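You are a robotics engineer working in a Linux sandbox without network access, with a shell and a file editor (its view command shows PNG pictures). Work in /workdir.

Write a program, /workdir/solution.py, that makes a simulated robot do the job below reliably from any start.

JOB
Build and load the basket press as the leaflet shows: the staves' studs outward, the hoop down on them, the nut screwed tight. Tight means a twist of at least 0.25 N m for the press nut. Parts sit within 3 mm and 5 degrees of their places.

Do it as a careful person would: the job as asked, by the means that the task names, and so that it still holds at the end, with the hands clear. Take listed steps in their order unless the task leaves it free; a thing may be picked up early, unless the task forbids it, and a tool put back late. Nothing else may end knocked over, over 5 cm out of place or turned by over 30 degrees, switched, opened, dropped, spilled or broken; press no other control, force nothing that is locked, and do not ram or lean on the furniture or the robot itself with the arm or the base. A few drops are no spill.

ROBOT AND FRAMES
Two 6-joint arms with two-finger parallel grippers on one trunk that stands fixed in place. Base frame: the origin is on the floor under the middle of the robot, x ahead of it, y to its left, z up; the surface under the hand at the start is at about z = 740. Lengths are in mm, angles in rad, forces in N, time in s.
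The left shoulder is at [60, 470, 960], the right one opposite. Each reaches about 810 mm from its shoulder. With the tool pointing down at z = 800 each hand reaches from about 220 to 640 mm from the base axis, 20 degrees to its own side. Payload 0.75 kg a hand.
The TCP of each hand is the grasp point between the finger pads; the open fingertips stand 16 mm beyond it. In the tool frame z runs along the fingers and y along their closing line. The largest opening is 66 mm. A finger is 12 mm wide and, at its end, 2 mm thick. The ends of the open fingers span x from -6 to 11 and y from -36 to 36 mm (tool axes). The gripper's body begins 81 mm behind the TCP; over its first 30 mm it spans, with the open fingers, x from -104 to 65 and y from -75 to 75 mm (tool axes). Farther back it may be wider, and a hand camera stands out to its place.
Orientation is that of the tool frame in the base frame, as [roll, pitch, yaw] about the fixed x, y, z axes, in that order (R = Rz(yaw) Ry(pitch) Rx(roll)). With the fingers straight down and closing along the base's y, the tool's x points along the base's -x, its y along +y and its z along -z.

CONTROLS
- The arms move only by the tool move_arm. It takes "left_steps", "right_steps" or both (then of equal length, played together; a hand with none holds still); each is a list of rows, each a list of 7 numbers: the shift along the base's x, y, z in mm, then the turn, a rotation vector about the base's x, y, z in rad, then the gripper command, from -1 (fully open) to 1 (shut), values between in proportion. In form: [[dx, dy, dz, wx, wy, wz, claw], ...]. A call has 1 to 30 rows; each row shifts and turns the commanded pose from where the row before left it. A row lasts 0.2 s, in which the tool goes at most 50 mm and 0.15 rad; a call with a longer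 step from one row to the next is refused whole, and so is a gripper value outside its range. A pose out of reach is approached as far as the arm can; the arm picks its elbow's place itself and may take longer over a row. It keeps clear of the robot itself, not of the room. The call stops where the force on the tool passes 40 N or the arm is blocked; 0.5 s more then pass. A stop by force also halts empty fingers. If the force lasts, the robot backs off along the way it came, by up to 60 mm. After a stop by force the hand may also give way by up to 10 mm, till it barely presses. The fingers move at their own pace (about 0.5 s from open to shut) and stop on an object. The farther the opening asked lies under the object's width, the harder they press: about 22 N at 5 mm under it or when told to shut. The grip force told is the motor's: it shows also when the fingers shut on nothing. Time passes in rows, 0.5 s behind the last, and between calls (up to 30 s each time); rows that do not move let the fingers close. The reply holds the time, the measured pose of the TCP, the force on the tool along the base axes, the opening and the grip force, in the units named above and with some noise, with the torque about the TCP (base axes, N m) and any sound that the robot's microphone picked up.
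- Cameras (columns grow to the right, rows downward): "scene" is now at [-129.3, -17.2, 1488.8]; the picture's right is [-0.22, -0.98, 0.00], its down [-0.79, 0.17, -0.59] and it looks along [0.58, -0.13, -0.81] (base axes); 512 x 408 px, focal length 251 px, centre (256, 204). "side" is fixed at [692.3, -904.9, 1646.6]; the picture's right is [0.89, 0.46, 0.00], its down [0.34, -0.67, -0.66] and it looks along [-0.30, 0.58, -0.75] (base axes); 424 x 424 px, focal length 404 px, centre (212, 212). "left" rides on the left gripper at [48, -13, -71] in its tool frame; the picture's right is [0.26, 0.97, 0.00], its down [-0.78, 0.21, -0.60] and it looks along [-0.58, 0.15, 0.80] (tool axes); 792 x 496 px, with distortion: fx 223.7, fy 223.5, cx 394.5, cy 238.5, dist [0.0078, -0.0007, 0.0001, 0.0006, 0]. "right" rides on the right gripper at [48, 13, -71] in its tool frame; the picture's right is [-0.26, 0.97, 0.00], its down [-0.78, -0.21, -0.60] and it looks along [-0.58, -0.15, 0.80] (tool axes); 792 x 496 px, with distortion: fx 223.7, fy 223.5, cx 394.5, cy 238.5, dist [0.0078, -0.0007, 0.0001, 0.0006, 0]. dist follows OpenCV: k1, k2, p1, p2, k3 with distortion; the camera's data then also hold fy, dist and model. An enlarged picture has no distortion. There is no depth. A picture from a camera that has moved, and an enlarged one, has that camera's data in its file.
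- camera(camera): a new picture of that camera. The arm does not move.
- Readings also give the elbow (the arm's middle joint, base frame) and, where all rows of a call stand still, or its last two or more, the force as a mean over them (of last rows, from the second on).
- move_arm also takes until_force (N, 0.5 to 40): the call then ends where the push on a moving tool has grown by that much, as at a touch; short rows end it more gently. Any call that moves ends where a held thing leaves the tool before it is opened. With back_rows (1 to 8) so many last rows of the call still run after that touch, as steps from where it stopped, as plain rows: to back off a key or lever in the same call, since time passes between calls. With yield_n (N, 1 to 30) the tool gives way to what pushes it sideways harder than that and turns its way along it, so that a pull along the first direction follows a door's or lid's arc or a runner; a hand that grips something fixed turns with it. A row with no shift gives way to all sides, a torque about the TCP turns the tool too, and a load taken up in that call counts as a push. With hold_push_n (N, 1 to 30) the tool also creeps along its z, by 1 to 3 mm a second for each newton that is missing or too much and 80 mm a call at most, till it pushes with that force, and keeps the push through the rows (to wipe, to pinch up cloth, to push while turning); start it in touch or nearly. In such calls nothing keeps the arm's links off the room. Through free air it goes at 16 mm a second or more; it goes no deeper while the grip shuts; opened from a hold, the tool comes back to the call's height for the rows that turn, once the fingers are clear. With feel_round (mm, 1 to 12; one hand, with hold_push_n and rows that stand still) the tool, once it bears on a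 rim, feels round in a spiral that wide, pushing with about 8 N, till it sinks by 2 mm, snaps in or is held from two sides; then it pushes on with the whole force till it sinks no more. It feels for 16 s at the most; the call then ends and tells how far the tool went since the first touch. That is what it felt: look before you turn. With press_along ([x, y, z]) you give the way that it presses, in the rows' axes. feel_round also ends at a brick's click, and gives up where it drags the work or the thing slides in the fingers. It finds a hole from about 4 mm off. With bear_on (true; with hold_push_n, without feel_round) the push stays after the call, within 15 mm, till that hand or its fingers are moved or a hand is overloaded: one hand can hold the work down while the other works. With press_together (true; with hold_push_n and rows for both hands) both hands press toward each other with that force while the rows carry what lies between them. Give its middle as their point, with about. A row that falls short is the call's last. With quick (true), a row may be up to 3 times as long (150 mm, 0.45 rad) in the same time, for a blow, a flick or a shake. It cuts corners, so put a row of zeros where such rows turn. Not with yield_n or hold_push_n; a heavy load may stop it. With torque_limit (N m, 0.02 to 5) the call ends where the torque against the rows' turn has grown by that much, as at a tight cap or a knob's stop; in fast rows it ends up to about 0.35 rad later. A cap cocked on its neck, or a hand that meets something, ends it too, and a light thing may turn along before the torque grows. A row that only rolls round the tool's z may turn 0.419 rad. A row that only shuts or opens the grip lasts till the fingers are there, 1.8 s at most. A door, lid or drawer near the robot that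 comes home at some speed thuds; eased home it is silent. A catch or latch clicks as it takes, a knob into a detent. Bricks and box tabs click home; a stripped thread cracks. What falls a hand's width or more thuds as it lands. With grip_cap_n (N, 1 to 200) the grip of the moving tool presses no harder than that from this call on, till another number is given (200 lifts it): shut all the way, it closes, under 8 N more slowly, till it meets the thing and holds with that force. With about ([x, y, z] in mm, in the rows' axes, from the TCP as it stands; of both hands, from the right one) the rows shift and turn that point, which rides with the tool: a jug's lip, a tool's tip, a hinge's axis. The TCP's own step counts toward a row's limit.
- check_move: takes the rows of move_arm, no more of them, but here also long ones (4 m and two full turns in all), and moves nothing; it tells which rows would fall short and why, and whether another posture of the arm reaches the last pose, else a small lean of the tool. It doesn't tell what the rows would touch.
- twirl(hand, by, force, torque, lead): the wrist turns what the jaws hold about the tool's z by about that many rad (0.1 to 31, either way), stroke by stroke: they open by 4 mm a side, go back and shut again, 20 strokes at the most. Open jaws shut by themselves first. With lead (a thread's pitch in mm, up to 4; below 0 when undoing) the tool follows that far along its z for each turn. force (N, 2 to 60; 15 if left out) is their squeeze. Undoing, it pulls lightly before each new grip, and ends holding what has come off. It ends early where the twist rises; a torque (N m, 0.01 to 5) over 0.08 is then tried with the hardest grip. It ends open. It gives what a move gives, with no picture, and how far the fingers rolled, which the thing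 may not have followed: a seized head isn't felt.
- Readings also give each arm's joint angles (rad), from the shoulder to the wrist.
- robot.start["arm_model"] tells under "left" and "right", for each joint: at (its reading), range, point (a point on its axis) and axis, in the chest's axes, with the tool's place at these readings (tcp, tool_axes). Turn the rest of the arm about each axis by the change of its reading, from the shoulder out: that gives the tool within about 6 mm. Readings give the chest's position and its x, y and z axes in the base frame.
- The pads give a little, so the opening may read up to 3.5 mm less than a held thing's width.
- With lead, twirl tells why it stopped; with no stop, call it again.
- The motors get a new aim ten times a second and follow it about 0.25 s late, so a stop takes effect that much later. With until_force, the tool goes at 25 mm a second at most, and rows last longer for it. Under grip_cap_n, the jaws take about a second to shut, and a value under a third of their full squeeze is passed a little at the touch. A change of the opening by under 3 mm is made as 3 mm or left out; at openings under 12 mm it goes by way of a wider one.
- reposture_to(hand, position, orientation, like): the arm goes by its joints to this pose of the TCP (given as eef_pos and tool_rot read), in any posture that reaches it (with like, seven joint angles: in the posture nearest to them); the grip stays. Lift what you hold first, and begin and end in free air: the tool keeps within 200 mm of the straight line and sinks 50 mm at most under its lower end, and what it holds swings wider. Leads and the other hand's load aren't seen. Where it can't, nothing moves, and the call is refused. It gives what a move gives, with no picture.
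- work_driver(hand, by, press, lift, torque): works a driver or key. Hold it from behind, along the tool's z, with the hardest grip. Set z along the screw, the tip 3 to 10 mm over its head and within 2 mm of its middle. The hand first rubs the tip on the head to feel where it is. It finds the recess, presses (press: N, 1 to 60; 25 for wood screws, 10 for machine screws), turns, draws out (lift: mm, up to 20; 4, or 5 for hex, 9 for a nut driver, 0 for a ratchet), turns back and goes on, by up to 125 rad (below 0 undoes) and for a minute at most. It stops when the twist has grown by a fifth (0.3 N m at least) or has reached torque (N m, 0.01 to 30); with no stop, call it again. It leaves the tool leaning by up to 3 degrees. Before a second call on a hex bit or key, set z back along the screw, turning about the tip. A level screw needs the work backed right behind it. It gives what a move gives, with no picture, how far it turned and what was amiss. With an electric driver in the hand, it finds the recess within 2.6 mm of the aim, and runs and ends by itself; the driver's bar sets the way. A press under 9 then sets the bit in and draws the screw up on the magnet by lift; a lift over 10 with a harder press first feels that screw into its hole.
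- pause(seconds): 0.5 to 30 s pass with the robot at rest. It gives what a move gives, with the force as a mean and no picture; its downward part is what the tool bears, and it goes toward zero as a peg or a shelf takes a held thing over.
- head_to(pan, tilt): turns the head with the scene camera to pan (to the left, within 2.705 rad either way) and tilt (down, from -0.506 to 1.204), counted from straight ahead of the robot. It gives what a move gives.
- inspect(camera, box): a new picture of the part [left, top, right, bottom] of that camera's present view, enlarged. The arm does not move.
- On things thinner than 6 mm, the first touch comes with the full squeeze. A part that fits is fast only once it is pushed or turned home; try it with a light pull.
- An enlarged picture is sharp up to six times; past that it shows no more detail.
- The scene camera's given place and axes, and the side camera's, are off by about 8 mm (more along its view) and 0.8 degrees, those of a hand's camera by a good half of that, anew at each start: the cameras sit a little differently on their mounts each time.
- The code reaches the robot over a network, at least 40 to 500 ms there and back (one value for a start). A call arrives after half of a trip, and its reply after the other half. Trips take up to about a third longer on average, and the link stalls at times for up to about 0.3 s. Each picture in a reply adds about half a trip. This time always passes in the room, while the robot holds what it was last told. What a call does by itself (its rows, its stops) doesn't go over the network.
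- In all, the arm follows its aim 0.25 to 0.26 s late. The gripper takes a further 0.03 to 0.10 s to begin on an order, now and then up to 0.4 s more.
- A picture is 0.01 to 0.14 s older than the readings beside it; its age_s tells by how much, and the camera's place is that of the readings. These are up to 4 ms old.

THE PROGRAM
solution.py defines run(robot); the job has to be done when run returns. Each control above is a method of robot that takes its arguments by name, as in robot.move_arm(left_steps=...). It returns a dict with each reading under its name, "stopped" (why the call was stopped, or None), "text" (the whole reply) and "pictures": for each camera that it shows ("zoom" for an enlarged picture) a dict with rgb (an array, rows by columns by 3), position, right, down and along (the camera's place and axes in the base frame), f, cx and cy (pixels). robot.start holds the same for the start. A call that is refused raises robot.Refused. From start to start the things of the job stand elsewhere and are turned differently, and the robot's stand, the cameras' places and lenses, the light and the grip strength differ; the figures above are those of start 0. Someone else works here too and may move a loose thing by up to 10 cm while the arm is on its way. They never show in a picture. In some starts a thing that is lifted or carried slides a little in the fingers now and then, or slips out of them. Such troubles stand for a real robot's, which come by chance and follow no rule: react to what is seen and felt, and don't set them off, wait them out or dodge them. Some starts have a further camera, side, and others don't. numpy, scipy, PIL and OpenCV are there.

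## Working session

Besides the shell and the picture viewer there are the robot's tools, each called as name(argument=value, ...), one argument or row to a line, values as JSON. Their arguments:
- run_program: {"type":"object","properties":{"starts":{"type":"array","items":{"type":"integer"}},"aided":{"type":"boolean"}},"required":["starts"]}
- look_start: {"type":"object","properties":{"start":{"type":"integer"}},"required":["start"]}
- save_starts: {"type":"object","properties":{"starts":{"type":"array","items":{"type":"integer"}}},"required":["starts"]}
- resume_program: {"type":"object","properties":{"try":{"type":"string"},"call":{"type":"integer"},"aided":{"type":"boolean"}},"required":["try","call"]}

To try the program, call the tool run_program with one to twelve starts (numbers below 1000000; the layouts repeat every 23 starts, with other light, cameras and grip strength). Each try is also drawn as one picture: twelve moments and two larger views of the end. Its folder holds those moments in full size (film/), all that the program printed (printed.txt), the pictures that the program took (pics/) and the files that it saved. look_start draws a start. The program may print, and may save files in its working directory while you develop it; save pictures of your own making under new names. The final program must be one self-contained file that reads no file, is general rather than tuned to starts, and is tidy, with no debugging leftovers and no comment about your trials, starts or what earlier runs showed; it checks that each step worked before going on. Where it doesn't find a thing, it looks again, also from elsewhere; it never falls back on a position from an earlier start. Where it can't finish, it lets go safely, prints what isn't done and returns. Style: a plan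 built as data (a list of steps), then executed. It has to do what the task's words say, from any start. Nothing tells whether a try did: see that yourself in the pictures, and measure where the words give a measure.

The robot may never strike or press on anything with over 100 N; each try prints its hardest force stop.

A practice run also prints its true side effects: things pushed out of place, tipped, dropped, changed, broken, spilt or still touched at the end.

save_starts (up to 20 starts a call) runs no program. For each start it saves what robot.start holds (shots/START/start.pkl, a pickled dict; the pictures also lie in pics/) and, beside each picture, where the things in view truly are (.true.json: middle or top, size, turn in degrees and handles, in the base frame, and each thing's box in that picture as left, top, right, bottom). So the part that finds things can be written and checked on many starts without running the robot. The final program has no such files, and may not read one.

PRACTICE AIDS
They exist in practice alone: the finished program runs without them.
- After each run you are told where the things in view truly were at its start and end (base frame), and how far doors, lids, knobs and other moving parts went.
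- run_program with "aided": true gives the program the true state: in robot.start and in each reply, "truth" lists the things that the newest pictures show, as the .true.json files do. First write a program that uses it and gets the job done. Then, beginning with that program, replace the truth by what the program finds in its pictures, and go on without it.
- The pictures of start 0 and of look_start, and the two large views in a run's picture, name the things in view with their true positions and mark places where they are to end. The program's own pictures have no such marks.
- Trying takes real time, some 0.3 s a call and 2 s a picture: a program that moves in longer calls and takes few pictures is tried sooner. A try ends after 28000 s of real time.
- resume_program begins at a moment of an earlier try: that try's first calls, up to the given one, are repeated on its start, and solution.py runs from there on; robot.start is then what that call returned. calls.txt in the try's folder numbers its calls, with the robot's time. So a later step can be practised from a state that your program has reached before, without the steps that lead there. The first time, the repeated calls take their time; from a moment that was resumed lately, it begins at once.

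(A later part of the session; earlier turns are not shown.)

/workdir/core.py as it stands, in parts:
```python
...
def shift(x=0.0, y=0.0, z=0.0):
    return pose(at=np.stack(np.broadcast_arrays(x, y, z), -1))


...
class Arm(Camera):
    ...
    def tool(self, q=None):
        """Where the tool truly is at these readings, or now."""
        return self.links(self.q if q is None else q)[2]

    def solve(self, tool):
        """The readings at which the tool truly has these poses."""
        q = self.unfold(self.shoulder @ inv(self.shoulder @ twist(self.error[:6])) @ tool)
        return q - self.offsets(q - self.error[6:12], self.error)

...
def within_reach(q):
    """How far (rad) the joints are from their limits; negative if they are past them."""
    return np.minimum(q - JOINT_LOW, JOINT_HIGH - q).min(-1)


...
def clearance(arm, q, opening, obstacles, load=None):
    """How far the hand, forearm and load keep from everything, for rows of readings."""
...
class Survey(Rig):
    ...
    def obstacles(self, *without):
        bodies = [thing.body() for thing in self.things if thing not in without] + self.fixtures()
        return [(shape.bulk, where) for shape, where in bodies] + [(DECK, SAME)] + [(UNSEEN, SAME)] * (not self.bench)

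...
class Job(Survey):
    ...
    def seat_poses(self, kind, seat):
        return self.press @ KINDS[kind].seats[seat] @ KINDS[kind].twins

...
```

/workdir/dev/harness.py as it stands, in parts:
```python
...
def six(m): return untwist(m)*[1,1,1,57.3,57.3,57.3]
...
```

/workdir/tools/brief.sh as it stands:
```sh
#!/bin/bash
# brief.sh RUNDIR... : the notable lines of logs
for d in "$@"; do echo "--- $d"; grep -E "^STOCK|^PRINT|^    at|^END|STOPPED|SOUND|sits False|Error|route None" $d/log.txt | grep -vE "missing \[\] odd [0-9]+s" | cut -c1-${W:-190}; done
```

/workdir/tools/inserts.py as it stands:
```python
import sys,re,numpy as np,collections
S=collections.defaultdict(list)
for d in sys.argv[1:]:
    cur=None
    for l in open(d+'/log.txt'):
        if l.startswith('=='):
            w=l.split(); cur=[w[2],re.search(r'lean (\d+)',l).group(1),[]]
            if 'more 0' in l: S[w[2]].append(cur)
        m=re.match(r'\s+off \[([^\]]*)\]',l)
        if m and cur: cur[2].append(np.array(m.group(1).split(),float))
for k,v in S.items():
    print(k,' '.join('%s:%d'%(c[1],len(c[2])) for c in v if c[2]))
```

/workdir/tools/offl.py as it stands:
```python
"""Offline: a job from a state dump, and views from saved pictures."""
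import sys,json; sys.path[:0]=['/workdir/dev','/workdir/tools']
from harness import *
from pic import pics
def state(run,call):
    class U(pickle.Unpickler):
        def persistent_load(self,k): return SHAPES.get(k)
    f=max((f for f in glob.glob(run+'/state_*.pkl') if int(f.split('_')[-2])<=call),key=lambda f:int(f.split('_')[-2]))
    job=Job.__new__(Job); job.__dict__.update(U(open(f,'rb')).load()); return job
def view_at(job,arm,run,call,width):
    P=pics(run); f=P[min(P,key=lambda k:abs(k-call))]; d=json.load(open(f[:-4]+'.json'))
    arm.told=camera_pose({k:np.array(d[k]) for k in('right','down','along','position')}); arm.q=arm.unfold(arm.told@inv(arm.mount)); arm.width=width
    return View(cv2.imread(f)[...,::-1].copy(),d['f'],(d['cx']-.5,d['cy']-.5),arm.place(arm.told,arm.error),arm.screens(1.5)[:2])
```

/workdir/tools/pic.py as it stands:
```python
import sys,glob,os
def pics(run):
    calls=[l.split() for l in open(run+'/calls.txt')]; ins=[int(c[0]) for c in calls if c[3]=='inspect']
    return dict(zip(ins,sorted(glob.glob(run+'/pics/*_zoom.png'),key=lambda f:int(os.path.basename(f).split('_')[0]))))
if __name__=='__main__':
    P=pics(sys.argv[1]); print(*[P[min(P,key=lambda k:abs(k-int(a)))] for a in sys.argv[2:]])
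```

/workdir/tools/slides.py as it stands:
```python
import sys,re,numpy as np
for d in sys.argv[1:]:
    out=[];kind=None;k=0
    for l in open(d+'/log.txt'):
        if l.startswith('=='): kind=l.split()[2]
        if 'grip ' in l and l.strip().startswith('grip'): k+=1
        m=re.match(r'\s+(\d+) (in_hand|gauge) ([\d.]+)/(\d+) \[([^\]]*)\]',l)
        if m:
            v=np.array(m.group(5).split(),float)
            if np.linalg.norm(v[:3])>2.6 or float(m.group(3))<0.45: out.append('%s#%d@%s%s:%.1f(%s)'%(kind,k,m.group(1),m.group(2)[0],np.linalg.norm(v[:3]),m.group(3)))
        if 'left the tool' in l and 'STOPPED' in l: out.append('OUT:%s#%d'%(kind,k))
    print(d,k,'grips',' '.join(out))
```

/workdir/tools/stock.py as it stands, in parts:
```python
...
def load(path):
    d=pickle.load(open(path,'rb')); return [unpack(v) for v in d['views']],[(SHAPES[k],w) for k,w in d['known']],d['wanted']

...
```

run_program(
  starts=[97,99,101,102],
)

```text
start 97: the program ran to its end; ended at 2049 s after 1015 calls; force stops 0; side effects: none; picture: runs/028_start97/film.png
truly, at the start (base frame, mm): oak stave middle [517.0, 59.0, 792.0], turned -14.0 degrees; oak stave middle [641.0, 70.0, 792.0], turned -61.0 degrees; oak stave middle [364.0, 219.0, 792.0], turned 129.0 degrees; oak stave middle [432.0, 77.0, 792.0], turned 24.0 degrees; oak stave middle [641.0, 156.0, 792.0], turned 97.0 degrees; oak stave middle [457.0, 426.0, 792.0], turned 97.0 degrees; oak stave middle [633.0, 255.0, 792.0], turned -66.0 degrees; oak stave middle [311.0, 55.0, 792.0], turned -108.0 degrees; iron hoop middle [534.0, -230.0, 748.0], turned 71.0 degrees; pomace parcel middle [268.0, -99.0, 780.0], turned 99.0 degrees; half board middle [286.0, -231.0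, 753.0], turned -34.0 degrees; press block middle [357.0, -571.0, 753.0], turned 177.0 degrees; pomace parcel middle [283.0, 246.0, 780.0], turned -61.0 degrees; half board middle [381.0, -396.0, 753.0], turned 103.0 degrees; press block middle [604.0, -442.0, 753.0], turned 108.0 degrees; press nut middle [292.0, 133.0, 756.0], turned -70.0 degrees
truly, at the end (base frame, mm): oak stave middle [388.0, -8.0, 842.0], turned -135.0 degrees; oak stave middle [430.0, -109.0, 842.0], turned 0.0 degrees; oak stave middle [472.0, -92.0, 842.0], turned 45.0 degrees; oak stave middle [490.0, -50.0, 842.0], turned 90.0 degrees; oak stave middle [388.0, -92.0, 842.0], turned -45.0 degrees; oak stave middle [473.0, -8.0, 842.0], turned 135.0 degrees; oak stave middle [371.0, -50.0, 842.0], turned -90.0 degrees; oak stave middle [430.0, 9.0, 842.0], turned 180.0 degrees; iron hoop middle [430.0, -50.0, 872.0], turned 90.0 degrees; pomace parcel middle [459.0, -51.0, 830.0], turned -89.0 degrees; half board middle [405.0, -49.0, 883.0], turned 90.0 degrees; press block middle [430.0, -28.0, 895.0], turned -90.0 degrees; pomace parcel middle [403.0, -48.0, 830.0], turned 91.0 degrees; half board middle [457.0, -51.0, 883.0], turned -92.0 degrees; press block middle [431.0, -72.0, 895.0], turned -90.0 degrees; press nut middle [430.0, -50.0, 924.0], turned -146.0 degrees
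Trouble: the hoop is not seen well in the fingers
Trouble: the hoop is not seen well in the fingers
Trouble: the right arm was stopped on its way: stopped in row 14 (right hand): the held th
Trouble: a board is not where it was
The press is built and the nut is tight.

start 99: the program ran to its end; ended at 2118 s after 883 calls; force stops 0; side effects: none; picture: runs/028_start99/film.png
truly, at the start (base frame, mm): oak stave middle [530.0, -31.0, 792.0], turned 18.0 degrees; oak stave middle [297.0, 250.0, 792.0], turned -34.0 degrees; oak stave middle [447.0, 371.0, 792.0], turned 88.0 degrees; oak stave middle [562.0, -132.0, 792.0], turned -13.0 degrees; oak stave middle [551.0, 300.0, 792.0], turned 162.0 degrees; oak stave middle [458.0, 20.0, 792.0], turned 162.0 degrees; oak stave middle [511.0, 23.0, 792.0], turned 112.0 degrees; oak stave middle [391.0, 253.0, 792.0], turned 48.0 degrees; iron hoop middle [630.0, -387.0, 748.0], turned 134.0 degrees; pomace parcel middle [312.0, 157.0, 780.0], turned -35.0 degrees; half board middle [357.0, -282.0, 753.0], turned -94.0 degrees; press block middle [273.0, -424.0, 753.0], turned -134.0 degrees; pomace parcel middle [273.0, 342.0, 780.0], turned -106.0 degrees; half board middle [437.0, -418.0, 753.0], turned 52.0 degrees; press block middle [263.0, -212.0, 753.0], turned 49.0 degrees; press nut middle [274.0, -13.0, 756.0], turned 86.0 degrees
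truly, at the end (base frame, mm): oak stave middle [490.0, -100.0, 842.0], turned 90.0 degrees; oak stave middle [371.0, -100.0, 842.0], turned -90.0 degrees; oak stave middle [472.0, -142.0, 842.0], turned 45.0 degrees; oak stave middle [430.0, -41.0, 842.0], turned -180.0 degrees; oak stave middle [430.0, -160.0, 842.0], turned 0.0 degrees; oak stave middle [388.0, -58.0, 842.0], turned -135.0 degrees; oak stave middle [388.0, -142.0, 842.0], turned -44.0 degrees; oak stave middle [472.0, -58.0, 842.0], turned 135.0 degrees; iron hoop middle [431.0, -100.0, 872.0], turned -90.0 degrees; pomace parcel middle [403.0, -98.0, 830.0], turned 89.0 degrees; half board middle [406.0, -101.0, 883.0], turned 90.0 degrees; press block middle [430.0, -121.0, 895.0], turned 89.0 degrees; pomace parcel middle [458.0, -100.0, 830.0], turned -91.0 degrees; half board middle [456.0, -98.0, 883.0], turned -90.0 degrees; press block middle [430.0, -78.0, 895.0], turned -89.0 degrees; press nut middle [430.0, -100.0, 924.0], turned 22.0 degrees
Trouble: the stave cannot be brought to its place
Trouble: the stave cannot be brought to its place
The press is built and the nut is tight.

start 101: the program ran to its end; ended at 2222 s after 995 calls; force stops 0; side effects: none; picture: runs/028_start101/film.png
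truly, at the start (base frame, mm): oak stave middle [567.0, -67.0, 792.0], turned 53.0 degrees; oak stave middle [298.0, 75.0, 792.0], turned -101.0 degrees; oak stave middle [642.0, -179.0, 792.0], turned 126.0 degrees; oak stave middle [341.0, 141.0, 792.0], turned 168.0 degrees; oak stave middle [430.0, 285.0, 792.0], turned 143.0 degrees; oak stave middle [664.0, 216.0, 792.0], turned -39.0 degrees; oak stave middle [406.0, -23.0, 792.0], turned 159.0 degrees; oak stave middle [598.0, 337.0, 792.0], turned -18.0 degrees; iron hoop middle [546.0, -390.0, 748.0], turned 30.0 degrees; pomace parcel middle [400.0, 53.0, 780.0], turned -87.0 degrees; half board middle [335.0, -164.0, 753.0], turned 110.0 degrees; press block middle [342.0, -621.0, 753.0], turned -4.0 degrees; pomace parcel middle [353.0, 285.0, 780.0], turned 108.0 degrees; half board middle [434.0, -598.0, 753.0], turned -103.0 degrees; press block middle [352.0, -376.0, 753.0], turned 164.0 degrees; press nut middle [315.0, -6.0, 756.0], turned 64.0 degrees
truly, at the end (base frame, mm): oak stave middle [539.0, -151.0, 842.0], turned 90.0 degrees; oak stave middle [480.0, -91.0, 842.0], turned 180.0 degrees; oak stave middle [421.0, -150.0, 842.0], turned -90.0 degrees; oak stave middle [438.0, -192.0, 842.0], turned -45.0 degrees; oak stave middle [438.0, -108.0, 842.0], turned -135.0 degrees; oak stave middle [480.0, -210.0, 842.0], turned -1.0 degrees; oak stave middle [522.0, -108.0, 842.0], turned 135.0 degrees; oak stave middle [522.0, -192.0, 842.0], turned 45.0 degrees; iron hoop middle [479.0, -150.0, 872.0], turned -91.0 degrees; pomace parcel middle [507.0, -149.0, 830.0], turned -90.0 degrees; half board middle [505.0, -150.0, 883.0], turned -91.0 degrees; press block middle [480.0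, -172.0, 895.0], turned -90.0 degrees; pomace parcel middle [453.0, -151.0, 830.0], turned 90.0 degrees; half board middle [454.0, -150.0, 883.0], turned 90.0 degrees; press block middle [480.0, -129.0, 895.0], turned 90.0 degrees; press nut middle [480.0, -150.0, 924.0], turned 5.0 degrees
Trouble: the right arm finds no free way
Trouble: the parcel has left the fingers
Trouble: the left arm was stopped on its way: stopped in row 20 (left hand): the held thin
Trouble: the hoop is not seen well in the fingers
The press is built and the nut is tight.

start 102: the program ran to its end; ended at 1620 s after 777 calls; force stops 0; side effects: none; picture: runs/028_start102/film.png
truly, at the start (base frame, mm): oak stave middle [654.0, 111.0, 792.0], turned 174.0 degrees; oak stave middle [271.0, 210.0, 792.0], turned -66.0 degrees; oak stave middle [586.0, -30.0, 792.0], turned -93.0 degrees; oak stave middle [545.0, -213.0, 792.0], turned -163.0 degrees; oak stave middle [447.0, 327.0, 792.0], turned 137.0 degrees; oak stave middle [545.0, 320.0, 792.0], turned -14.0 degrees; oak stave middle [444.0, -35.0, 792.0], turned -152.0 degrees; oak stave middle [615.0, 244.0, 792.0], turned -164.0 degrees; iron hoop middle [501.0, -397.0, 748.0], turned -99.0 degrees; pomace parcel middle [318.0, 91.0, 780.0], turned -135.0 degrees; half board middle [251.0, -163.0, 753.0], turned -80.0 degrees; press block middle [382.0, -396.0, 753.0], turned 14.0 degrees; pomace parcel middle [359.0, 278.0, 780.0], turned 62.0 degrees; half board middle [314.0, -615.0, 753.0], turned 133.0 degrees; press block middle [495.0, -579.0, 753.0], turned -20.0 degrees; press nut middle [277.0, -43.0, 756.0], turned -50.0 degrees
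truly, at the end (base frame, mm): oak stave middle [388.0, -192.0, 842.0], turned -45.0 degrees; oak stave middle [388.0, -108.0, 842.0], turned -135.0 degrees; oak stave middle [472.0, -108.0, 842.0], turned 135.0 degrees; oak stave middle [430.0, -91.0, 842.0], turned 180.0 degrees; oak stave middle [430.0, -209.0, 842.0], turned 0.0 degrees; oak stave middle [472.0, -192.0, 842.0], turned 45.0 degrees; oak stave middle [489.0, -150.0, 842.0], turned 90.0 degrees; oak stave middle [371.0, -150.0, 842.0], turned -90.0 degrees; iron hoop middle [430.0, -150.0, 872.0], turned -90.0 degrees; pomace parcel middle [458.0, -150.0, 830.0], turned -90.0 degrees; half board middle [404.0, -150.0, 883.0], turned 90.0 degrees; press block middle [430.0, -128.0, 895.0], turned 89.0 degrees; pomace parcel middle [403.0, -152.0, 830.0], turned 89.0 degrees; half board middle [455.0, -150.0, 883.0], turned -90.0 degrees; press block middle [431.0, -171.0, 895.0], turned -90.0 degrees; press nut middle [430.0, -150.0, 924.0], turned -159.0 degrees
The press is built and the nut is tight.
```

```bash
cd /workdir; bash tools/brief.sh runs/028*; python3 tools/slides.py runs/028*; python3 tools/inserts.py runs/028*
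```

```text
--- runs/028_start101
      route None 2.4s
PRINT Trouble: the right arm finds no free way
    at travel < set_down < carry_out < fetch < attempt
   STOPPED 223 stopped in row 5 (right hand): the held thing left the tool; the commanded pose is now the measured one
PRINT Trouble: the parcel has left the fingers
    at in_hand < pick < carry_out < fill < attempt
STOCK 3 9 views missing [] odd stave[ 343. -502.  737.]~block[ -7. 118.  -3.  -0.  -0. 154.] parcel[420.  71. 740.]~parcel[-17.  22.  -0.   0.   0. 177.] 20s
   STOPPED 380 stopped in row 20 (left hand): the held thing left the tool; the commanded pose is now the measured one
PRINT Trouble: the left arm was stopped on its way: stopped in row 20 (left hand): the held thing left the tool; the commanded pose is now the measured one
    at sweep < travel < set_down < carry_out < fill < attempt
STOCK 4 9 views missing [] odd stave[318. 103. 745.]~parcel[-54. -79.   5. -80.  34. -38.] 20s
PRINT Trouble: the hoop is not seen well in the fingers
    at watch < gauge < insert < carry_out < fill < attempt
   STOPPED 973 stopped in row 14 (right hand): the torque grew by the amount asked; the commanded pose is now the measured one
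PRINT The press is built and the nut is tight.
END 995 calls t=2222 real 1223
--- runs/028_start102
      sits False [-0.7  1.6 -0.1 -0.1  1.1 -0.1]
   STOPPED 764 stopped in row 12 (right hand): the torque grew by the amount asked; the commanded pose is now the measured one
PRINT The press is built and the nut is tight.
END 777 calls t=1620 real 894
--- runs/028_start97
STOCK 1 9 views missing ['block'] odd 35s
PRINT Trouble: the hoop is not seen well in the fingers
    at watch < gauge < insert < carry_out < fill < attempt
PRINT Trouble: the hoop is not seen well in the fingers
    at watch < gauge < insert < carry_out < fill < attempt
   STOPPED 670 stopped in row 14 (right hand): the held thing left the tool; the commanded pose is now the measured one
PRINT Trouble: the right arm was stopped on its way: stopped in row 14 (right hand): the held thing left the tool; the commanded pose is now the measured one
    at sweep < approach < carry_out < fill < attempt
STOCK 5 9 views missing [] odd board[ 305. -209.  740.]~board[ 4. 29.  0.  0.  0. 31.] 17s
PRINT Trouble: a board is not where it was
    at pick < carry_out < fill < attempt
STOCK 6 9 views missing [] odd board[ 308. -274.  740.]~board[ 42. -24.   0.   0.   0.  31.] 16s
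   STOPPED 1004 stopped in row 11 (right hand): the torque grew by the amount asked; the commanded pose is now the measured one
PRINT The press is built and the nut is tight.
END 1015 calls t=2049 real 1198
--- runs/028_start99
STOCK 1 9 views missing [] odd stave[551. 295. 740.]~stave[  1.  -2.  -0.   0.  -0. -19.] 45s
      route None 3.3s
PRINT Trouble: the stave cannot be brought to its place
    at approach < carry_out < fill < attempt
STOCK 2 9 views missing [] odd stave[ 263. -320.  740.]~board[ 45. -91.   0.  -0.  -0.  33.] stave[ 500. -279.  740.]~board[-12. 142.   0.  -0.   0.   4.] 21s
      route None 3.4s
PRINT Trouble: the stave cannot be brought to its place
    at approach < carry_out < fill < attempt
STOCK 3 9 views missing [] odd stave[ 263. -320.  741.]~board[ 45. -91.   1.  -0.  -0.  33.] stave[ 500. -280.  740.]~board[-12. 142.   0.  -0.   0.   4.] 21s
   STOPPED 871 stopped in row 12 (right hand): the torque grew by the amount asked; the commanded pose is now the measured one
PRINT The press is built and the nut is tight.
END 883 calls t=2118 real 1110
runs/028_start101 39 grips OUT:parcel#5 OUT:stave#10 stave#12@445i:5.9(0.72) stave#12@448g:3.4(0.82)
runs/028_start102 38 grips stave#10@290i:3.8(0.83)
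runs/028_start97 36 grips stave#4@200g:4.5(0.80) stave#8@295i:3.5(0.71) stave#9@314i:3.8(0.62) stave#9@318g:3.7(0.77) stave#9@322g:3.5(0.77) stave#9@324g:3.1(0.77) hoop#15@470g:0.9(0.44) OUT:board#19 block#22@827i:2.8(0.82)
runs/028_start99 38 grips stave#2@130i:3.2(0.81) stave#7@319g:3.0(0.77) stave#12@448g:2.9(0.79) stave#14@494g:5.0(0.80) stave#14@496g:4.9(0.84) stave#15@509i:3.3(0.73)
parcel 15:5 30:7 30:3 30:3 30:3 30:3 45:5 30:3
stave 30:5 15:3 15:3 1:3 1:3 15:3 30:3 1:3 1:3 1:3 1:3 1:3 1:3 1:5 1:3 1:3 30:3 15:3 30:3 15:3 1:6 15:3 1:3 1:3 30:3 15:5 1:5 30:3 1:3 1:3 1:3 1:3
hoop 1:4 1:5 30:5 1:4 1:3 30:5 1:5
board 1:4 1:4 15:4 1:4 15:4 15:8 1:4 1:4
block 1:3 1:5 1:3 1:3 1:3 1:5 1:3 1:3 15:3
nut 1:3 1:3 30:3 1:3
```

```bash
cd /workdir; show(){ grep -n "" runs/028_start$1/log.txt | sed -n "$2" | cut -c1-${3:-175}; }; L=$(grep -n "no free way" runs/028_start101/log.txt | cut -d: -f1); show 101 "$((L-14)),$((L+45))p"
```

```text
20:   50 sighting 0.78/228 [-0.9 -2.   2.1 -1.8 -0.1  0. ]
21:   52 sighting 0.76/233 [-1.4 -0.3 -0.2  0.   0.1 -0.1]
22:   55 sighting 0.86/223 [ 0.1 -1.2 -0.  -0.2  0.   0.1]
23:   58 sighting 0.86/228 [-0.1  0.9 -0.2 -0.1 -0.1  0.1]
24:   61 sighting 0.78/226 [-0.5 -0.5  0.  -0.1  0.   0.1]
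25:CAL 21 median 0.23 max [0.4 0.5 0.8 0.6 0.7 1.2 0.6 0.6 0.9 0.4 1.  0.6 0.5 0.7 0.6 0.4 3.  0.4 0.5 0.5 0.4] [ 476.78 -154.38   -0.13]
26:## 61 take_stock t=191
27:STOCK 1 9 views missing [] odd 36s
28:## 98 fetch t=260
29:== 98 stave 0 right from [562. -71. 740.] to [ 320. -280.  740.] more 1 cost 3.2 w 10 pad [ 0.  0. 92.] lean 15 swivel 0.00 0 0.8s
30:   102 locate 0.75/195 [-0.1  0.4 -0.1  0.3  0.  -0.3]
31:      grip 106 w 9.1 F [-7.1 -4.6 -0.2]
32:   108 in_hand 0.78/165 [ 0.1 -0.3 -1.2  0.  -0.2 -0.3]
33:      route None 2.4s
34:PRINT Trouble: the right arm finds no free way
35:    at travel < set_down < carry_out < fetch < attempt
36:STOCK 2 9 views missing [] odd 23s
37:== 153 stave 0 right from [563. -71. 740.] to [ 340. -500.  740.] more 1 cost 4.8 w 10 pad [ 0.  0. 92.] lean 15 swivel 0.00 0 0.5s
38:   157 locate 0.76/198 [ 0.4  0.6 -0.6  0.5 -0.1 -0.2]
39:      grip 161 w 9.1 F [-4.4 -2.2  0.2]
40:   163 in_hand 0.75/189 [-0.4 -0.1 -0.2  0.5  0.4 -0. ]
41:      route 2 2.0s
42:   165 in_hand 0.75/195 [-0.   0.2 -1.1  0.4  0.1  0.1]
43:   172 locate 0.69/224 [ 1.2 -0.2 -0.7  0.1  0.   0.1]
44:## 172 fill parcel 1 t=455
45:== 172 parcel 1 right from [398.  49. 740.] to [ 504. -154.  790.] more 0 cost 2.0 w 36.4 pad [15.  0. 71.] lean 15 swivel 0.00 0 1.7s
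46:   174 locate 0.72/116 [-0.1 -0.1 -0.1 -0.2 -0.   0. ]
47:      grip 177 w 36.4 F [-4.8 -6.5  0.7]
48:   179 in_hand 0.74/106 [ 0.   0.3  0.2 -0.2 -0.   0.2]
49:   181 gauge 0.88/106 [-0.3  0.3  0.3 -0.6  0.1  0.1] | 0.83/380 [ 0.1  0.1 -0.2 -0.   0.2  0.1]
50:      off [ 1.4 15.4 29.9  0.  -0.2  0.1] held [ 0.1  1.  -0.6  0.5  0.  -0.2] w 36.4 F [ 7.4  3.7 -2.4]
51:   184 gauge 0.90/106 [ 0.1  0.4 -0.   0.1 -0.5  0.1] | 0.84/384 [ 0.2  0.2 -0.2 -0.   0.2  0.1]
52:      off [-0.2 -1.   9.5 -0.6 -0.5  0.3] held [ 0.6  0.3 -0.6 -0.1 -0.5 -0.1] w 36.4 F [ 0.7  1.4 -0.4]
53:   186 gauge 0.84/108 [ 0.   0.1 -0.1 -0.9  0.5 -0. ] | 0.85/384 [ 0.3  0.2 -0.3 -0.   0.2  0. ]
54:      off [-0.5  1.7  0.2  0.7  0.4 -0.2] held [-0.   1.2 -0.4  0.9  0.1 -0.2] w 36.4 F [ 1.6 -0.5  6.3]
55:   188 gauge 0.89/107 [ 0.3  0.1 -0.   0.2 -0.6  0.1] | 0.82/379 [ 0.1  0.1 -0.   0.   0.2  0.1]
56:      off [ 0.6  0.5  7.5 -0.4 -0.3  0.1] held [ 0.4 -0.1 -0.5 -0.2 -0.5 -0.1] w 36.4 F [ 5.1  2.1 -2. ]
57:   193 gauge 0.90/106 [-0.2  0.3  0.1 -0.2  0.1  0.1] | 0.85/381 [ 0.1  0.1 -0.3  0.   0.1  0. ]
58:      off [-0.7  0.3  0.3  0.3  0.3  0. ] held [ 0.4  0.6 -0.6  0.2 -0.4 -0.1] w 36.4 F [ 0.9 -0.5  4.2]
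59:   198 confirm 0.87/370 [ 0.   0.2  0.1 -0.   0.1 -0. ] | 0.84/116 [-0.5  0.2  0.8  0.5 -0.1 -0. ]
60:      sits True [-0.5  0.5  0.   0.   0.  -0. ]
61:## 198 fill parcel 0 t=504
62:== 198 parcel 0 left from [353. 283. 739.] to [420.  80. 740.] more 1 cost 3.4 w 36.4 pad [ 0.  0. 71.] lean 15 swivel 0.00 0 1.3s
63:   201 locate 0.58/197 [-0.6 -0.7  0.   0.6  0.1  0.9]
64:      grip 204 w 36.4 F [-0.1  1.2  8. ]
65:   206 in_hand 0.61/195 [ 1.7  1.3 -1.   0.4 -1.3  0.2]
66:   208 in_hand 0.63/195 [ 0.8  0.5  0.1  0.7 -0.4  0.4]
67:   215 locate 0.57/192 [ 1.3 -0.  -0.1 -0.2 -0.2 -0.2]
68:== 215 parcel 0 right from [421.  80. 740.] to [ 449. -154.  790.] more 0 cost 2.0 w 36.4 pad [-15.   0.  71.] lean 30 swivel 0.00 0 0.2s
69:   219 locate 0.67/246 [ 0.  -0.2 -0.7  0.3  0.2  0.2]
70:      grip 222 w 36.4 F [-6.7 -6.2  0.9]
71:   STOPPED 223 stopped in row 5 (right hand): the held thing left the tool; the commanded pose is now the measured one
72:PRINT Trouble: the parcel has left the fingers
73:    at in_hand < pick < carry_out < fill < attempt
74:STOCK 3 9 views missing [] odd stave[ 343. -502.  737.]~block[ -7. 118.  -3.  -0.  -0. 154.] parcel[420.  71. 740.]~parcel[-17.  22.  -0.   0.   0. 177.] 20s
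75:== 264 parcel 0 right from [420.  71. 740.] to [ 449. -154.  790.] more 0 cost 2.6 w 36.4 pad [-15.   0.  76.] lean 30 swivel 0.00 0 0.9s
76:   269 locate 0.66/248 [-0.8  0.9 -0.7 -0.2 -0.2 -0.5]
77:      grip 272 w 36.4 F [-4.6 -5.5  2.8]
78:   274 in_hand 0.62/225 [-0.5 -0.1 -0.6  0.1  0.  -0. ]
79:   276 gauge 0.64/224 [ 0.5  0.2  0.3 -0.1  0.2 -0.1] | 0.69/508 [-0.3  0.2 -0.4 -0.1  0.   0. ]
```

```bash
cd /workdir; show(){ grep -n "" runs/028_start$1/log.txt | sed -n "$2" | cut -c1-${3:-200}; }; L=$(grep -n "^== .* hoop" runs/028_start97/log.txt | head -1| cut -d: -f1); show 97 "$((L)),$((L+75))p"
```

```text
194:== 448 hoop 0 right from [ 536. -230.  740.] to [433. -51. 864.] more 0 cost 1.2 w 6 pad [-77.   0.  10.] lean 1 swivel 0.00 0 0.3s
195:   451 locate 0.84/240 [-0.   0.  -0.3 -0.2  0.1  0.1]
196:      grip 457 w 5.5 F [2.2 0.8 0.4]
197:   459 in_hand 0.75/200 [ 0.6 -0.5 -0.8  0.6 -0.5  0.2]
198:   461 gauge 0.77/199 [-0.2 -0.2  0.1  0.9 -0.2  0.2] | 0.65/970 [ 0.3  0.1 -0.3  0.1  0.1 -0.2]
199:      off [-0.3  0.2 50.3  0.4  0.3  0.3] held [ 0.3  0.1 -0.3  0.9  0.7 -0.2] w 5.5 F [ 0.2 -0.1  0.8]
200:   464 gauge 0.73/159 [ 0.1 -0.3  0.4  0.8  0.7  0.2] | 0.61/762 [ 0.3 -0.  -0.4  0.1  0.1 -0.3]
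201:      off [ 0.4  0.3 22.8 -0.1 -0.8  0.1] held [ 0.4  0.1  0.1  0.8  0.1 -0.2] w 5.5 F [ 0.7  0.6 -0.2]
202:   466 gauge 0.72/143 [ 0.2 -0.3  0.1  0.4  0.6  0.2] | 0.59/691 [ 0.3  0.1 -0.7 -0.   0.2 -0.3]
203:      off [-0.2 -0.  11.8 -0.3 -0.5  0.1] held [ 0.7  0.   0.9  0.4 -0.5 -0.2] w 5.5 F [ 0.   0.8 -0.5]
204:   468 gauge 0.57/67 [-0.  -0.3 -0.4  0.3 -0.4  0.2] | 0.58/662 [ 0.2 -0.3 -0.4  0.   0.1 -0.2]
205:      off [-0.2  0.   1.4 -0.1  0.4 -0.1] held [ 0.7  0.   0.8  0.3 -0.2 -0.2] w 5.5 F [-2.4 -1.8  0.6]
206:   470 gauge 0.44/40 [-0.2  0.   0.9  0.9  0.6 -0.3] | 0.20/34 [-1.9  0.2 -0.3 -0.1 -0.9  0.3] | 0.22/36 [ 1.5  0.   0.1  0.3 -0.3 -1. ] | 0.31/45 [ 3.7 -0.2  2.5  1.3  4.1 -1.7]
207:PRINT Trouble: the hoop is not seen well in the fingers
208:    at watch < gauge < insert < carry_out < fill < attempt
209:STOCK 3 9 views missing [] odd 13s
210:== 530 hoop 0 right from [ 535. -229.  741.] to [433. -51. 864.] more 0 cost 1.2 w 6 pad [77.  0. 10.] lean 1 swivel 0.00 0 0.3s
211:   534 locate 0.84/249 [-0.1 -0.2 -0.5 -0.3  0.  -0. ]
212:      grip 538 w 5.5 F [-1.9 -1.7  2.8]
213:   540 in_hand 0.76/202 [-1.  -0.4  0.5  0.6 -0.2  0.4]
214:   542 gauge 0.78/202 [ 0.2 -0.3 -0.1  1.  -0.4  0.3] | 0.65/1002 [-0.2 -0.2 -0.4 -0.1 -0.1 -0.2]
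215:      off [ 0.1  0.9 50.9 -0.3 -0.6  0.2] held [ 0.9 -0.1 -1.2 -1.  -0.6 -0.3] w 5.5 F [ 0.   0.5 -0.1]
216:   546 gauge 0.74/157 [-0.2 -0.1  0.7  0.8  0.6  0.4] | 0.62/765 [-0.2  0.1 -0.  -0.2 -0.2 -0.2]
217:      off [-0.1 -1.3 20.6  0.   0.6 -0.1] held [ 1.   0.3 -1.  -0.8  0.  -0.4] w 5.5 F [ 0.2  0.9 -0.8]
218:   548 gauge 0.75/149 [-0.1 -0.5  0.8  0.7  0.1  0.4] | 0.61/706 [-0.2  0.2 -0.7 -0.  -0.1 -0.3]
219:      off [-0.7  0.4 13.6  0.2  0.5 -0.1] held [ 1.1 -0.1 -1.6 -0.7  0.2 -0.4] w 5.5 F [ 0.4 -0.1 -1.3]
220:   550 gauge 0.49/44 [ 0.4 -0.6 -0.2  0.4  0.6  0.2] | 0.33/47 [-1.8 -0.7 -3.9  0.7  0.7 -2.2] | 0.29/50 [ 2.9 -0.6 -2.3  1.5 -2.1 -1.5] | 0.37/68 [ 2.7 -1.4 -0.2  3.3  3.7 -3.3]
221:PRINT Trouble: the hoop is not seen well in the fingers
222:    at watch < gauge < insert < carry_out < fill < attempt
223:STOCK 4 9 views missing [] odd 18s
224:== 611 hoop 0 right from [ 536. -230.  740.] to [433. -51. 864.] more 0 cost 1.2 w 6 pad [77.  0. 10.] lean 30 swivel 0.00 0 0.3s
225:   615 locate 0.85/237 [-0.1 -0.  -0.3 -0.4 -0.   0. ]
226:      grip 619 w 5.5 F [-2.   0.1  2.3]
227:   621 in_hand 0.83/231 [-0.2 -0.1 -0.1 -0.1  0.4  0.1]
228:   623 gauge 0.86/236 [ 0.  -0.1  0.3  0.5 -0.2  0.3] | 0.66/1081 [-0.4 -0.2  0.1  0.  -0.2  0.1]
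229:      off [ 0.9 -0.  49.3 -0.4 -0.3  0.3] held [ 0.  -0.2 -0.1 -0.6  0.1  0. ] w 5.5 F [0.  0.4 0.2]
230:   627 gauge 0.86/203 [-0.  -0.2  0.2 -0.  -0.1  0.1] | 0.64/864 [-0.4 -0.2 -0.6  0.1 -0.1  0. ]
231:      off [ 0.2  0.2 22.2  0.3 -0.5  0.1] held [-0.  -0.  -0.4 -0.   0.1 -0.1] w 5.5 F [0.4 0.4 0.3]
232:   629 gauge 0.87/183 [ 0.  -0.4 -0.4 -0.1  0.1  0.1] | 0.61/842 [-0.3 -0.2 -0.4  0.1 -0.2  0. ]
233:      off [-0.3 -1.5 12.4 -0.1  0.   0.1] held [ 0.1 -0.2  0.1  0.   0.2 -0.1] w 5.5 F [ 0.7 -0.2 -0.1]
234:   631 gauge 0.82/138 [-0.2 -0.5  0.4 -0.5 -0.2  0. ] | 0.62/781 [-0.5 -0.2 -0.7  0.2 -0.2 -0.2]
235:      off [ 0.4 -0.6  1.2  0.2 -0.2  0.4] held [ 0.1 -0.1 -0.5  0.4  0.  -0.2] w 5.5 F [ 0.8  0.4 -0.3]
236:   633 gauge 0.84/124 [ 0.4 -0.5 -0.7 -0.6 -0.2 -0.4] | 0.61/756 [-0.5 -0.4 -0.4  0.1 -0.2 -0.1]
237:      off [-0.2  0.2  0.7  0.8 -0.1  0.5] held [ 0.1 -0.4  0.1  0.7 -0.1  0. ] w 5.5 F [-1.3 -0.4  1.8]
238:   638 confirm 0.62/990 [-0.2 -0.2 -0.   0.  -0.1  0.1] | 0.76/191 [-0.5  0.  -0.2  0.1 -0.5  0.2]
239:      sits True [-0.4  0.   0.   0.   0.   0.2]
240:## 638 fill board 1 t=1288
241:== 638 board 1 right from [ 382. -397.  740.] to [458. -51. 870.] more 0 cost 1.4 w 13.4 pad [ 0. -2. 21.] lean 15 swivel 0.00 0 0.1s
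242:   640 locate 0.67/180 [ 0.2 -0.7  0.1  0.2  0.1  0.1]
243:      grip 643 w 12.7 F [ 0.  -0.4  3.3]
244:   645 in_hand 0.68/108 [-0.1 -0.7 -0.2 -1.2 -1.4  0.1]
245:   648 gauge 0.81/109 [-0.2 -0.1 -0.1  0.7 -0.   0.3] | 0.88/205 [-0.   0.2 -0.2  0.  -0.1 -0.3]
246:      off [ 0.1 14.2 41.4  0.2  2.1  0.6] held [-0.3 -0.8  0.2 -1.4  0.7 -0.1] w 12.7 F [-2.3 -3.5 -0.4]
247:   652 gauge 0.80/110 [0.3 0.2 0.2 0.6 0.1 0.2] | 0.56/515 [-0.2  0.8  0.2 -0.2  0.  -0.2]
248:      off [ 0.4 -0.4 17.1  0.2 -0.4 -0. ] held [-0.1 -0.5  0.1 -1.3  0.6 -0. ] w 12.7 F [0.1 0.8 1.2]
249:   654 gauge 0.77/110 [-0.2  0.1  0.4  0.8 -0.1  0.2] | 0.52/564 [-0.1  0.6  0.3 -0.1 -0.  -0.1]
250:      off [-0.7 -0.7  6.2 -0.4  0.3 -0.2] held [-0.2 -0.6 -0.4 -1.4  0.8 -0. ] w 12.7 F [ 0.3 -0.4  1. ]
251:   656 gauge 0.76/104 [ 0.2 -0.  -0.   1.1 -0.5  0.2] | 0.50/522 [-0.9  0.6  1.1 -0.2 -0.2  0.1]
252:      off [ 0.3  0.3 -0.7 -0.2  0.7 -0.5] held [-0.4 -0.6 -0.3 -1.9  1.1  0.1] w 12.7 F [ 0.6 -0.1  4.3]
253:   661 confirm 0.49/775 [-0.2  0.6  0.2 -0.2 -0.  -0.1] | 0.76/169 [ 0.5 -0.2  0.3 -0.7  0.7 -0.4]
254:      sits True [ 0.3 -0.4  0.   0.   0.  -0.4]
255:## 661 fill board 0 t=1328
256:== 661 board 0 right from [ 288. -230.  741.] to [407. -50. 870.] more 0 cost 0.5 w 13.4 pad [ 0. -2. 21.] lean 1 swivel 0.00 0 0.0s
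257:   664 locate 0.68/244 [ 0.4 -0.1 -0.6 -0.2  0.1  0.2]
258:      grip 667 w 12.7 F [-0.2 -0.4  2.5]
259:   669 in_hand 0.59/193 [ 0.3 -0.2 -0.2  0.4 -0.4  0.1]
260:   STOPPED 670 stopped in row 14 (right hand): the held thing left the tool; the commanded pose is now the measured one
261:PRINT Trouble: the right arm was stopped on its way: stopped in row 14 (right hand): the held thing left the tool; the commanded pose is now the measured one
262:    at sweep < approach < carry_out < fill < attempt
263:STOCK 5 9 views missing [] odd board[ 305. -209.  740.]~board[ 4. 29.  0.  0.  0. 31.] 17s
264:== 710 board 0 right from [ 305. -209.  740.] to [407. -50. 870.] more 0 cost 0.6 w 13.4 pad [ 0. -2. 21.] lean 15 swivel 0.00 0 0.1s
265:   714 locate 0.04/244 [  9.6 -14.    0.8  -0.    0.    0.8]
266:PRINT Trouble: a board is not where it was
267:    at pick < carry_out < fill < attempt
268:STOCK 6 9 views missing [] odd board[ 308. -274.  740.]~board[ 42. -24.   0.   0.   0.  31.] 16s
269:== 754 board 0 right from [ 308. -274.  740.] to [407. -50. 870.] more 0 cost 0.6 w 13.4 pad [ 0. -2. 21.] lean 15 swivel 0.00 0 0.1s
```

```bash
cd /workdir; show(){ grep -n "" runs/028_start$1/log.txt | sed -n "$2" | cut -c1-${3:-175}; }; L=$(grep -n "cannot be brought" runs/028_start99/log.txt | head -1| cut -d: -f1); show 99 "$((L-6)),$((L+26))p"; L=$(grep -n "STOPPED 380" runs/028_start101/log.txt | head -1| cut -d: -f1); show 101 "$((L-5)),$((L+28))p"; ls runs/028_start97/o047* runs/028_start97/o055*
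```

```text
73:## 200 fill stave 7 t=518
74:== 200 stave 7 right from [ 499. -281.  740.] to [468. -65. 790.] more 0 cost 1.4 w 10 pad [ 0.  0. 92.] lean 1 swivel 0.00 0 0.8s
75:   203 locate 0.74/175 [-0.3  0.1 -1.1 -0.3  0.2  0.4]
76:      grip 210 w 8.7 F [1.6 1.5 0. ]
77:   212 in_hand 0.77/158 [ 0.  -0.6  0.9 -0.3  0.2 -0.2]
78:      route None 3.3s
79:PRINT Trouble: the stave cannot be brought to its place
80:    at approach < carry_out < fill < attempt
81:STOCK 2 9 views missing [] odd stave[ 263. -320.  740.]~board[ 45. -91.   0.  -0.  -0.  33.] stave[ 500. -279.  740.]~board[-12. 142.   0.  -0.   0.   4.] 21s
82:== 256 stave 7 right from [ 500. -279.  740.] to [468. -65. 790.] more 0 cost 1.5 w 10 pad [ 0.  0. 92.] lean 1 swivel 0.00 0 0.7s
83:   260 locate 0.66/187 [-0.5 -0.4 -0.3  0.1  0.  -0.2]
84:      grip 263 w 8.7 F [-1.3 -0.3  3.4]
85:   265 in_hand 0.70/155 [-0.3 -0.2  1.5  0.7  0.3  0.5]
86:      route None 3.4s
87:PRINT Trouble: the stave cannot be brought to its place
88:    at approach < carry_out < fill < attempt
89:STOCK 3 9 views missing [] odd stave[ 263. -320.  741.]~board[ 45. -91.   1.  -0.  -0.  33.] stave[ 500. -280.  740.]~board[-12. 142.   0.  -0.   0.   4.] 21s
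90:== 309 stave 7 left from [390. 250. 741.] to [468. -65. 790.] more 0 cost 1.5 w 10 pad [ 0.  0. 92.] lean 30 swivel 0.00 0 0.7s
91:   311 locate 0.69/248 [ 0.1  0.8 -0.2 -0.7  0.4  0.4]
92:      grip 314 w 8.7 F [-1.5  1.9  3.5]
93:   316 in_hand 0.71/208 [-0.3  0.8  1.7  0.5  0.  -0.1]
94:   319 gauge 0.77/203 [-2.5  0.4  1.6  0.7  1.8  0.3] | 0.66/655 [-0.2  1.  -0.4 -0.   0.1  0. ]
95:      off [-3.1 16.9 32.1  0.3  2.5 -0.2] held [ 1.2 -0.4 -1.5 -0.5  1.8 -0.6] w 8.7 F [-4.5  5.2 -1.1]
96:      settle False 5 [-0.7 -0.1  0.3  0.1 -0.3 -0. ]
97:   326 gauge 0.78/189 [ 1.8  0.3 -0.9  0.2 -0.9  0.3] | 0.57/482 [ 0.1  1.  -0.3 -0.1 -0.1 -0.2]
98:      off [-0.7 -0.1  9.7  0.5 -0.6  0.3] held [ 0.5  0.2 -1.6 -0.   0.9 -0.4] w 8.7 F [ 0.3 -0.5  1.5]
99:   328 gauge 0.79/158 [ 0.   0.  -0.6 -0.1 -0.4  0.4] | 0.54/467 [ 0.2  1.2 -0.4 -0.1 -0.2 -0.2]
100:      off [ 0.7 -0.1  0.5  0.7 -0.4  0.3] held [ 0.9  0.4 -1.1  0.3  0.5 -0.3] w 8.7 F [-2.6  3.8  1.5]
101:   333 confirm 0.55/573 [ 0.1  1.2 -0.3  0.  -0.1  0. ] | 0.76/207 [ 0.7 -0.2  0.2  0.  -0.5 -0.1]
102:      sits True [ 1.1 -0.2  0.   0.   0.  -0.1]
103:## 333 fill stave 6 t=819
104:== 333 stave 0 right from [ 500. -280.  740.] to [428. -48. 790.] more 0 cost 1.1 w 10 pad [ 0.  0. 92.] lean 15 swivel 0.00 0 0.6s
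105:   336 locate 0.61/143 [-0.2 -0.3 -0.9  0.2 -0.  -0.1]
138:## 369 fill stave 4 t=835
139:== 369 stave 5 left from [339. 135. 740.] to [320. 100. 740.] more 1 cost 3.0 w 10 pad [ 0.  0. 92.] lean 1 swivel 0.00 0 3.4s
140:   373 locate 0.71/185 [-0.2  0.5 -0.1 -0.2 -0.   0.1]
141:      grip 376 w 9.1 F [-0.5 -0.4  8.5]
142:   378 in_hand 0.69/156 [-0.7 -0.8  0.5  0.3 -0.  -0. ]
143:   STOPPED 380 stopped in row 20 (left hand): the held thing left the tool; the commanded pose is now the measured one
144:PRINT Trouble: the left arm was stopped on its way: stopped in row 20 (left hand): the held thing left the tool; the commanded pose is now the measured one
145:    at sweep < travel < set_down < carry_out < fill < attempt
146:STOCK 4 9 views missing [] odd stave[318. 103. 745.]~parcel[-54. -79.   5. -80.  34. -38.] 20s
147:== 420 stave 5 left from [598. 337. 740.] to [360. -60. 740.] more 1 cost 3.5 w 10 pad [ 0.  0. 92.] lean 15 swivel 0.00 0 3.2s
148:   423 locate 0.75/221 [-0.3 -1.5 -0.6 -0.5  0.4 -1.7]
149:      grip 426 w 9.1 F [-4.3  1.   1.2]
150:   428 in_hand 0.77/194 [-0.7  0.3  0.1 -0.1  0.   0.3]
151:   430 in_hand 0.74/196 [ 0.9  0.2  0.1 -0.2  0.1  0.1]
152:   437 locate 0.68/225 [ 1.6 -0.7 -0.7 -0.1 -0.   0. ]
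153:== 437 stave 5 right from [362. -62. 739.] to [ 517. -195.  790.] more 0 cost 1.1 w 10 pad [ 0.  0. 92.] lean 1 swivel 0.00 0 0.9s
154:   440 locate 0.72/186 [ 0.7 -0.2  0.6  0.1  0.  -0.2]
155:      grip 443 w 9.1 F [-2.3 -1.9  2. ]
156:   445 in_hand 0.72/157 [-0.   0.6  5.9  0.4 -0.2 -0.4]
157:   448 gauge 0.82/158 [-0.1 -0.5  3.4 -0.2  0.2 -0.4] | 0.58/553 [ 0.6 -0.   0.2  0.1 -0.1 -0. ]
158:      off [-0.5 18.7 32.2 -0.4 -0.2  0.1] held [-0.1  0.2 -9.2 -0.2 -0.   0.4] w 9.1 F [7.7 4.6 0.8]
159:   454 gauge 0.82/141 [-0.1 -0.4  0.8 -0.5  0.  -0.6] | 0.66/452 [-0.   0.  -0.4  0.2 -0.1  0. ]
160:      off [ 0.1 -0.1  9.8 -0.2  0.1  0.2] held [ -0.2  -0.4 -10.   -0.5  -0.    0.6] w 9.1 F [0.8 0.2 1. ]
161:   456 gauge 0.81/133 [ 0.6 -0.3 -1.3 -0.5 -0.2  0.1] | 0.64/421 [ 0.2  0.  -0.3  0.1 -0.2  0.1]
162:      off [ 0.1  0.1 -0.2  0.2  0.2 -0.8] held [ 0.1 -0.6 -8.7 -0.5  0.1 -0.1] w 9.1 F [0.6 0.8 3.6]
163:   461 confirm 0.64/576 [ 0.5 -0.  -0.1 -0.1  0.1 -0. ] | 0.76/169 [-0.1  0.1  0.5  0.2  0.6  0.3]
164:      sits True [-0.6  0.3  0.   0.   0.   0.3]
165:## 461 fill stave 3 t=1051
166:== 461 stave 1 left from [428. 280. 739.] to [360. -60. 740.] more 1 cost 3.5 w 10 pad [ 0.  0. 92.] lean 15 swivel 0.00 0 3.0s
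167:   464 locate 0.67/220 [-0.7 -0.3  0.5 -0.1  0.1  0.7]
168:      grip 467 w 9.1 F [-2.8 -0.4  0.1]
169:   469 in_hand 0.70/191 [-0.4  0.6  1.7 -0.3  0.3 -0.1]
170:   471 in_hand 0.65/192 [ 0.7  0.8 -0.3 -0.4 -0.3 -0.3]
171:   478 locate 0.61/222 [ 0.7 -0.3 -0.6 -0.2 -0.1 -0.1]
runs/028_start97/o0470_gauge.jpg
runs/028_start97/o0470b_gauge.jpg
runs/028_start97/o0550_gauge.jpg
runs/028_start97/o0550b_gauge.jpg
```

View /workdir/runs/028_start97/o0470_gauge.jpg

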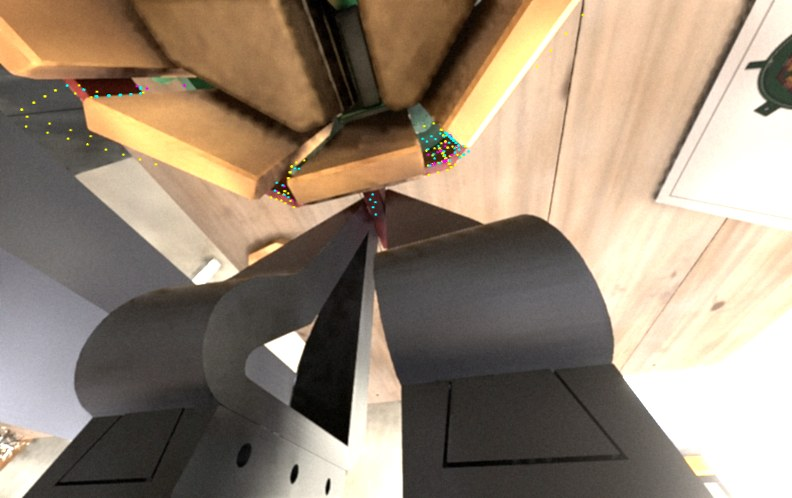

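```bash
cd /workdir; export OMP_NUM_THREADS=1; cat > /tmp/a.py <<'E'
import sys; sys.path[:0]=['/workdir/tools']
from offl import *
np.set_printoptions(suppress=True,linewidth=150,precision=2)
for run,call,goal in (('runs/028_start99',212,None),('runs/028_start101',108,None)):
    job=state(run,call); arm=job.right; t=arm.load.thing; obs=job.obstacles(t)
    print(run,arm.q,within_reach(arm.q),six(arm.tool()).round())
    print('clear',clearance(arm,arm.q[None],arm.width,obs,arm.load),[ (i,round(float(clearance(arm,arm.q[None],arm.width,[o],arm.load)[0]),1)) for i,o in enumerate(obs) if clearance(arm,arm.q[None],arm.width,[o],arm.load)[0]<20])
    print('leaflet',six(job.scenery[0][1]).round(), len(obs))
    for up in (20,45,90,140):
        q=arm.solve(shift(z=up)@arm.tool()); print(up,q,within_reach(q),clearance(arm,q[None],arm.width,obs,arm.load))
    if '99' in run:
        seat=job.seat_poses('stave',7)[0]
        for e in KINDS['stave'].entries:
            q=arm.solve(seat@shift(*e)@inv(arm.load.held)); print(e,q,within_reach(q),clearance(arm,q[None],arm.width,obs,arm.load))
E
python3 /tmp/a.py
```

```text
runs/028_start99 [0.36 0.52 1.48 0.13 1.11 1.95] 0.6831125552522566 [ 499. -286.  864. -127. -127.    1.]
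clear [22.01] []
leaflet [650. -40. 740.   0.   0.  14.] 19
20 [0.36 0.5  1.45 0.13 1.16 1.95] 0.7099443417192148 [40.]
45 [0.36 0.47 1.41 0.13 1.23 1.95] 0.7389396945827416 [40.]
90 [0.36 0.43 1.32 0.13 1.36 1.95] 0.7621596394555523 [40.]
140 [0.36 0.41 1.18 0.13 1.51 1.95] 0.605511416299308 [40.]
(0, 18, 36) [0.74 1.09 0.2  0.13 1.81 1.56] -0.21699117782579336 [14.57]
(0, 0, 40) [0.74 0.92 0.51 0.13 1.67 1.56] 0.08834006312154125 [5.33]
(0, 0, 120) [0.74 0.95 0.2  0.13 1.95 1.56] -0.21706059366142436 [25.24]
runs/028_start101 [ 0.63  1.06  0.49  0.15  1.31 -0.31] 0.0709087510765476 [562. -70. 866. -74. 148.  10.]
clear [5.63] [(15, 5.6)]
leaflet [ 745. -179.  740.    0.    0.   10.] 19
20 [ 0.63  1.08  0.39  0.15  1.39 -0.31] -0.03132288358043517 [5.86]
45 [ 0.63  1.13  0.2   0.15  1.52 -0.3 ] -0.21642601072167164 [3.79]
90 [ 0.63  1.06  0.2   0.15  1.59 -0.29] -0.21644095026999327 [40.]
140 [ 0.63  0.99  0.2   0.15  1.67 -0.29] -0.21646081134178552 [40.]
```

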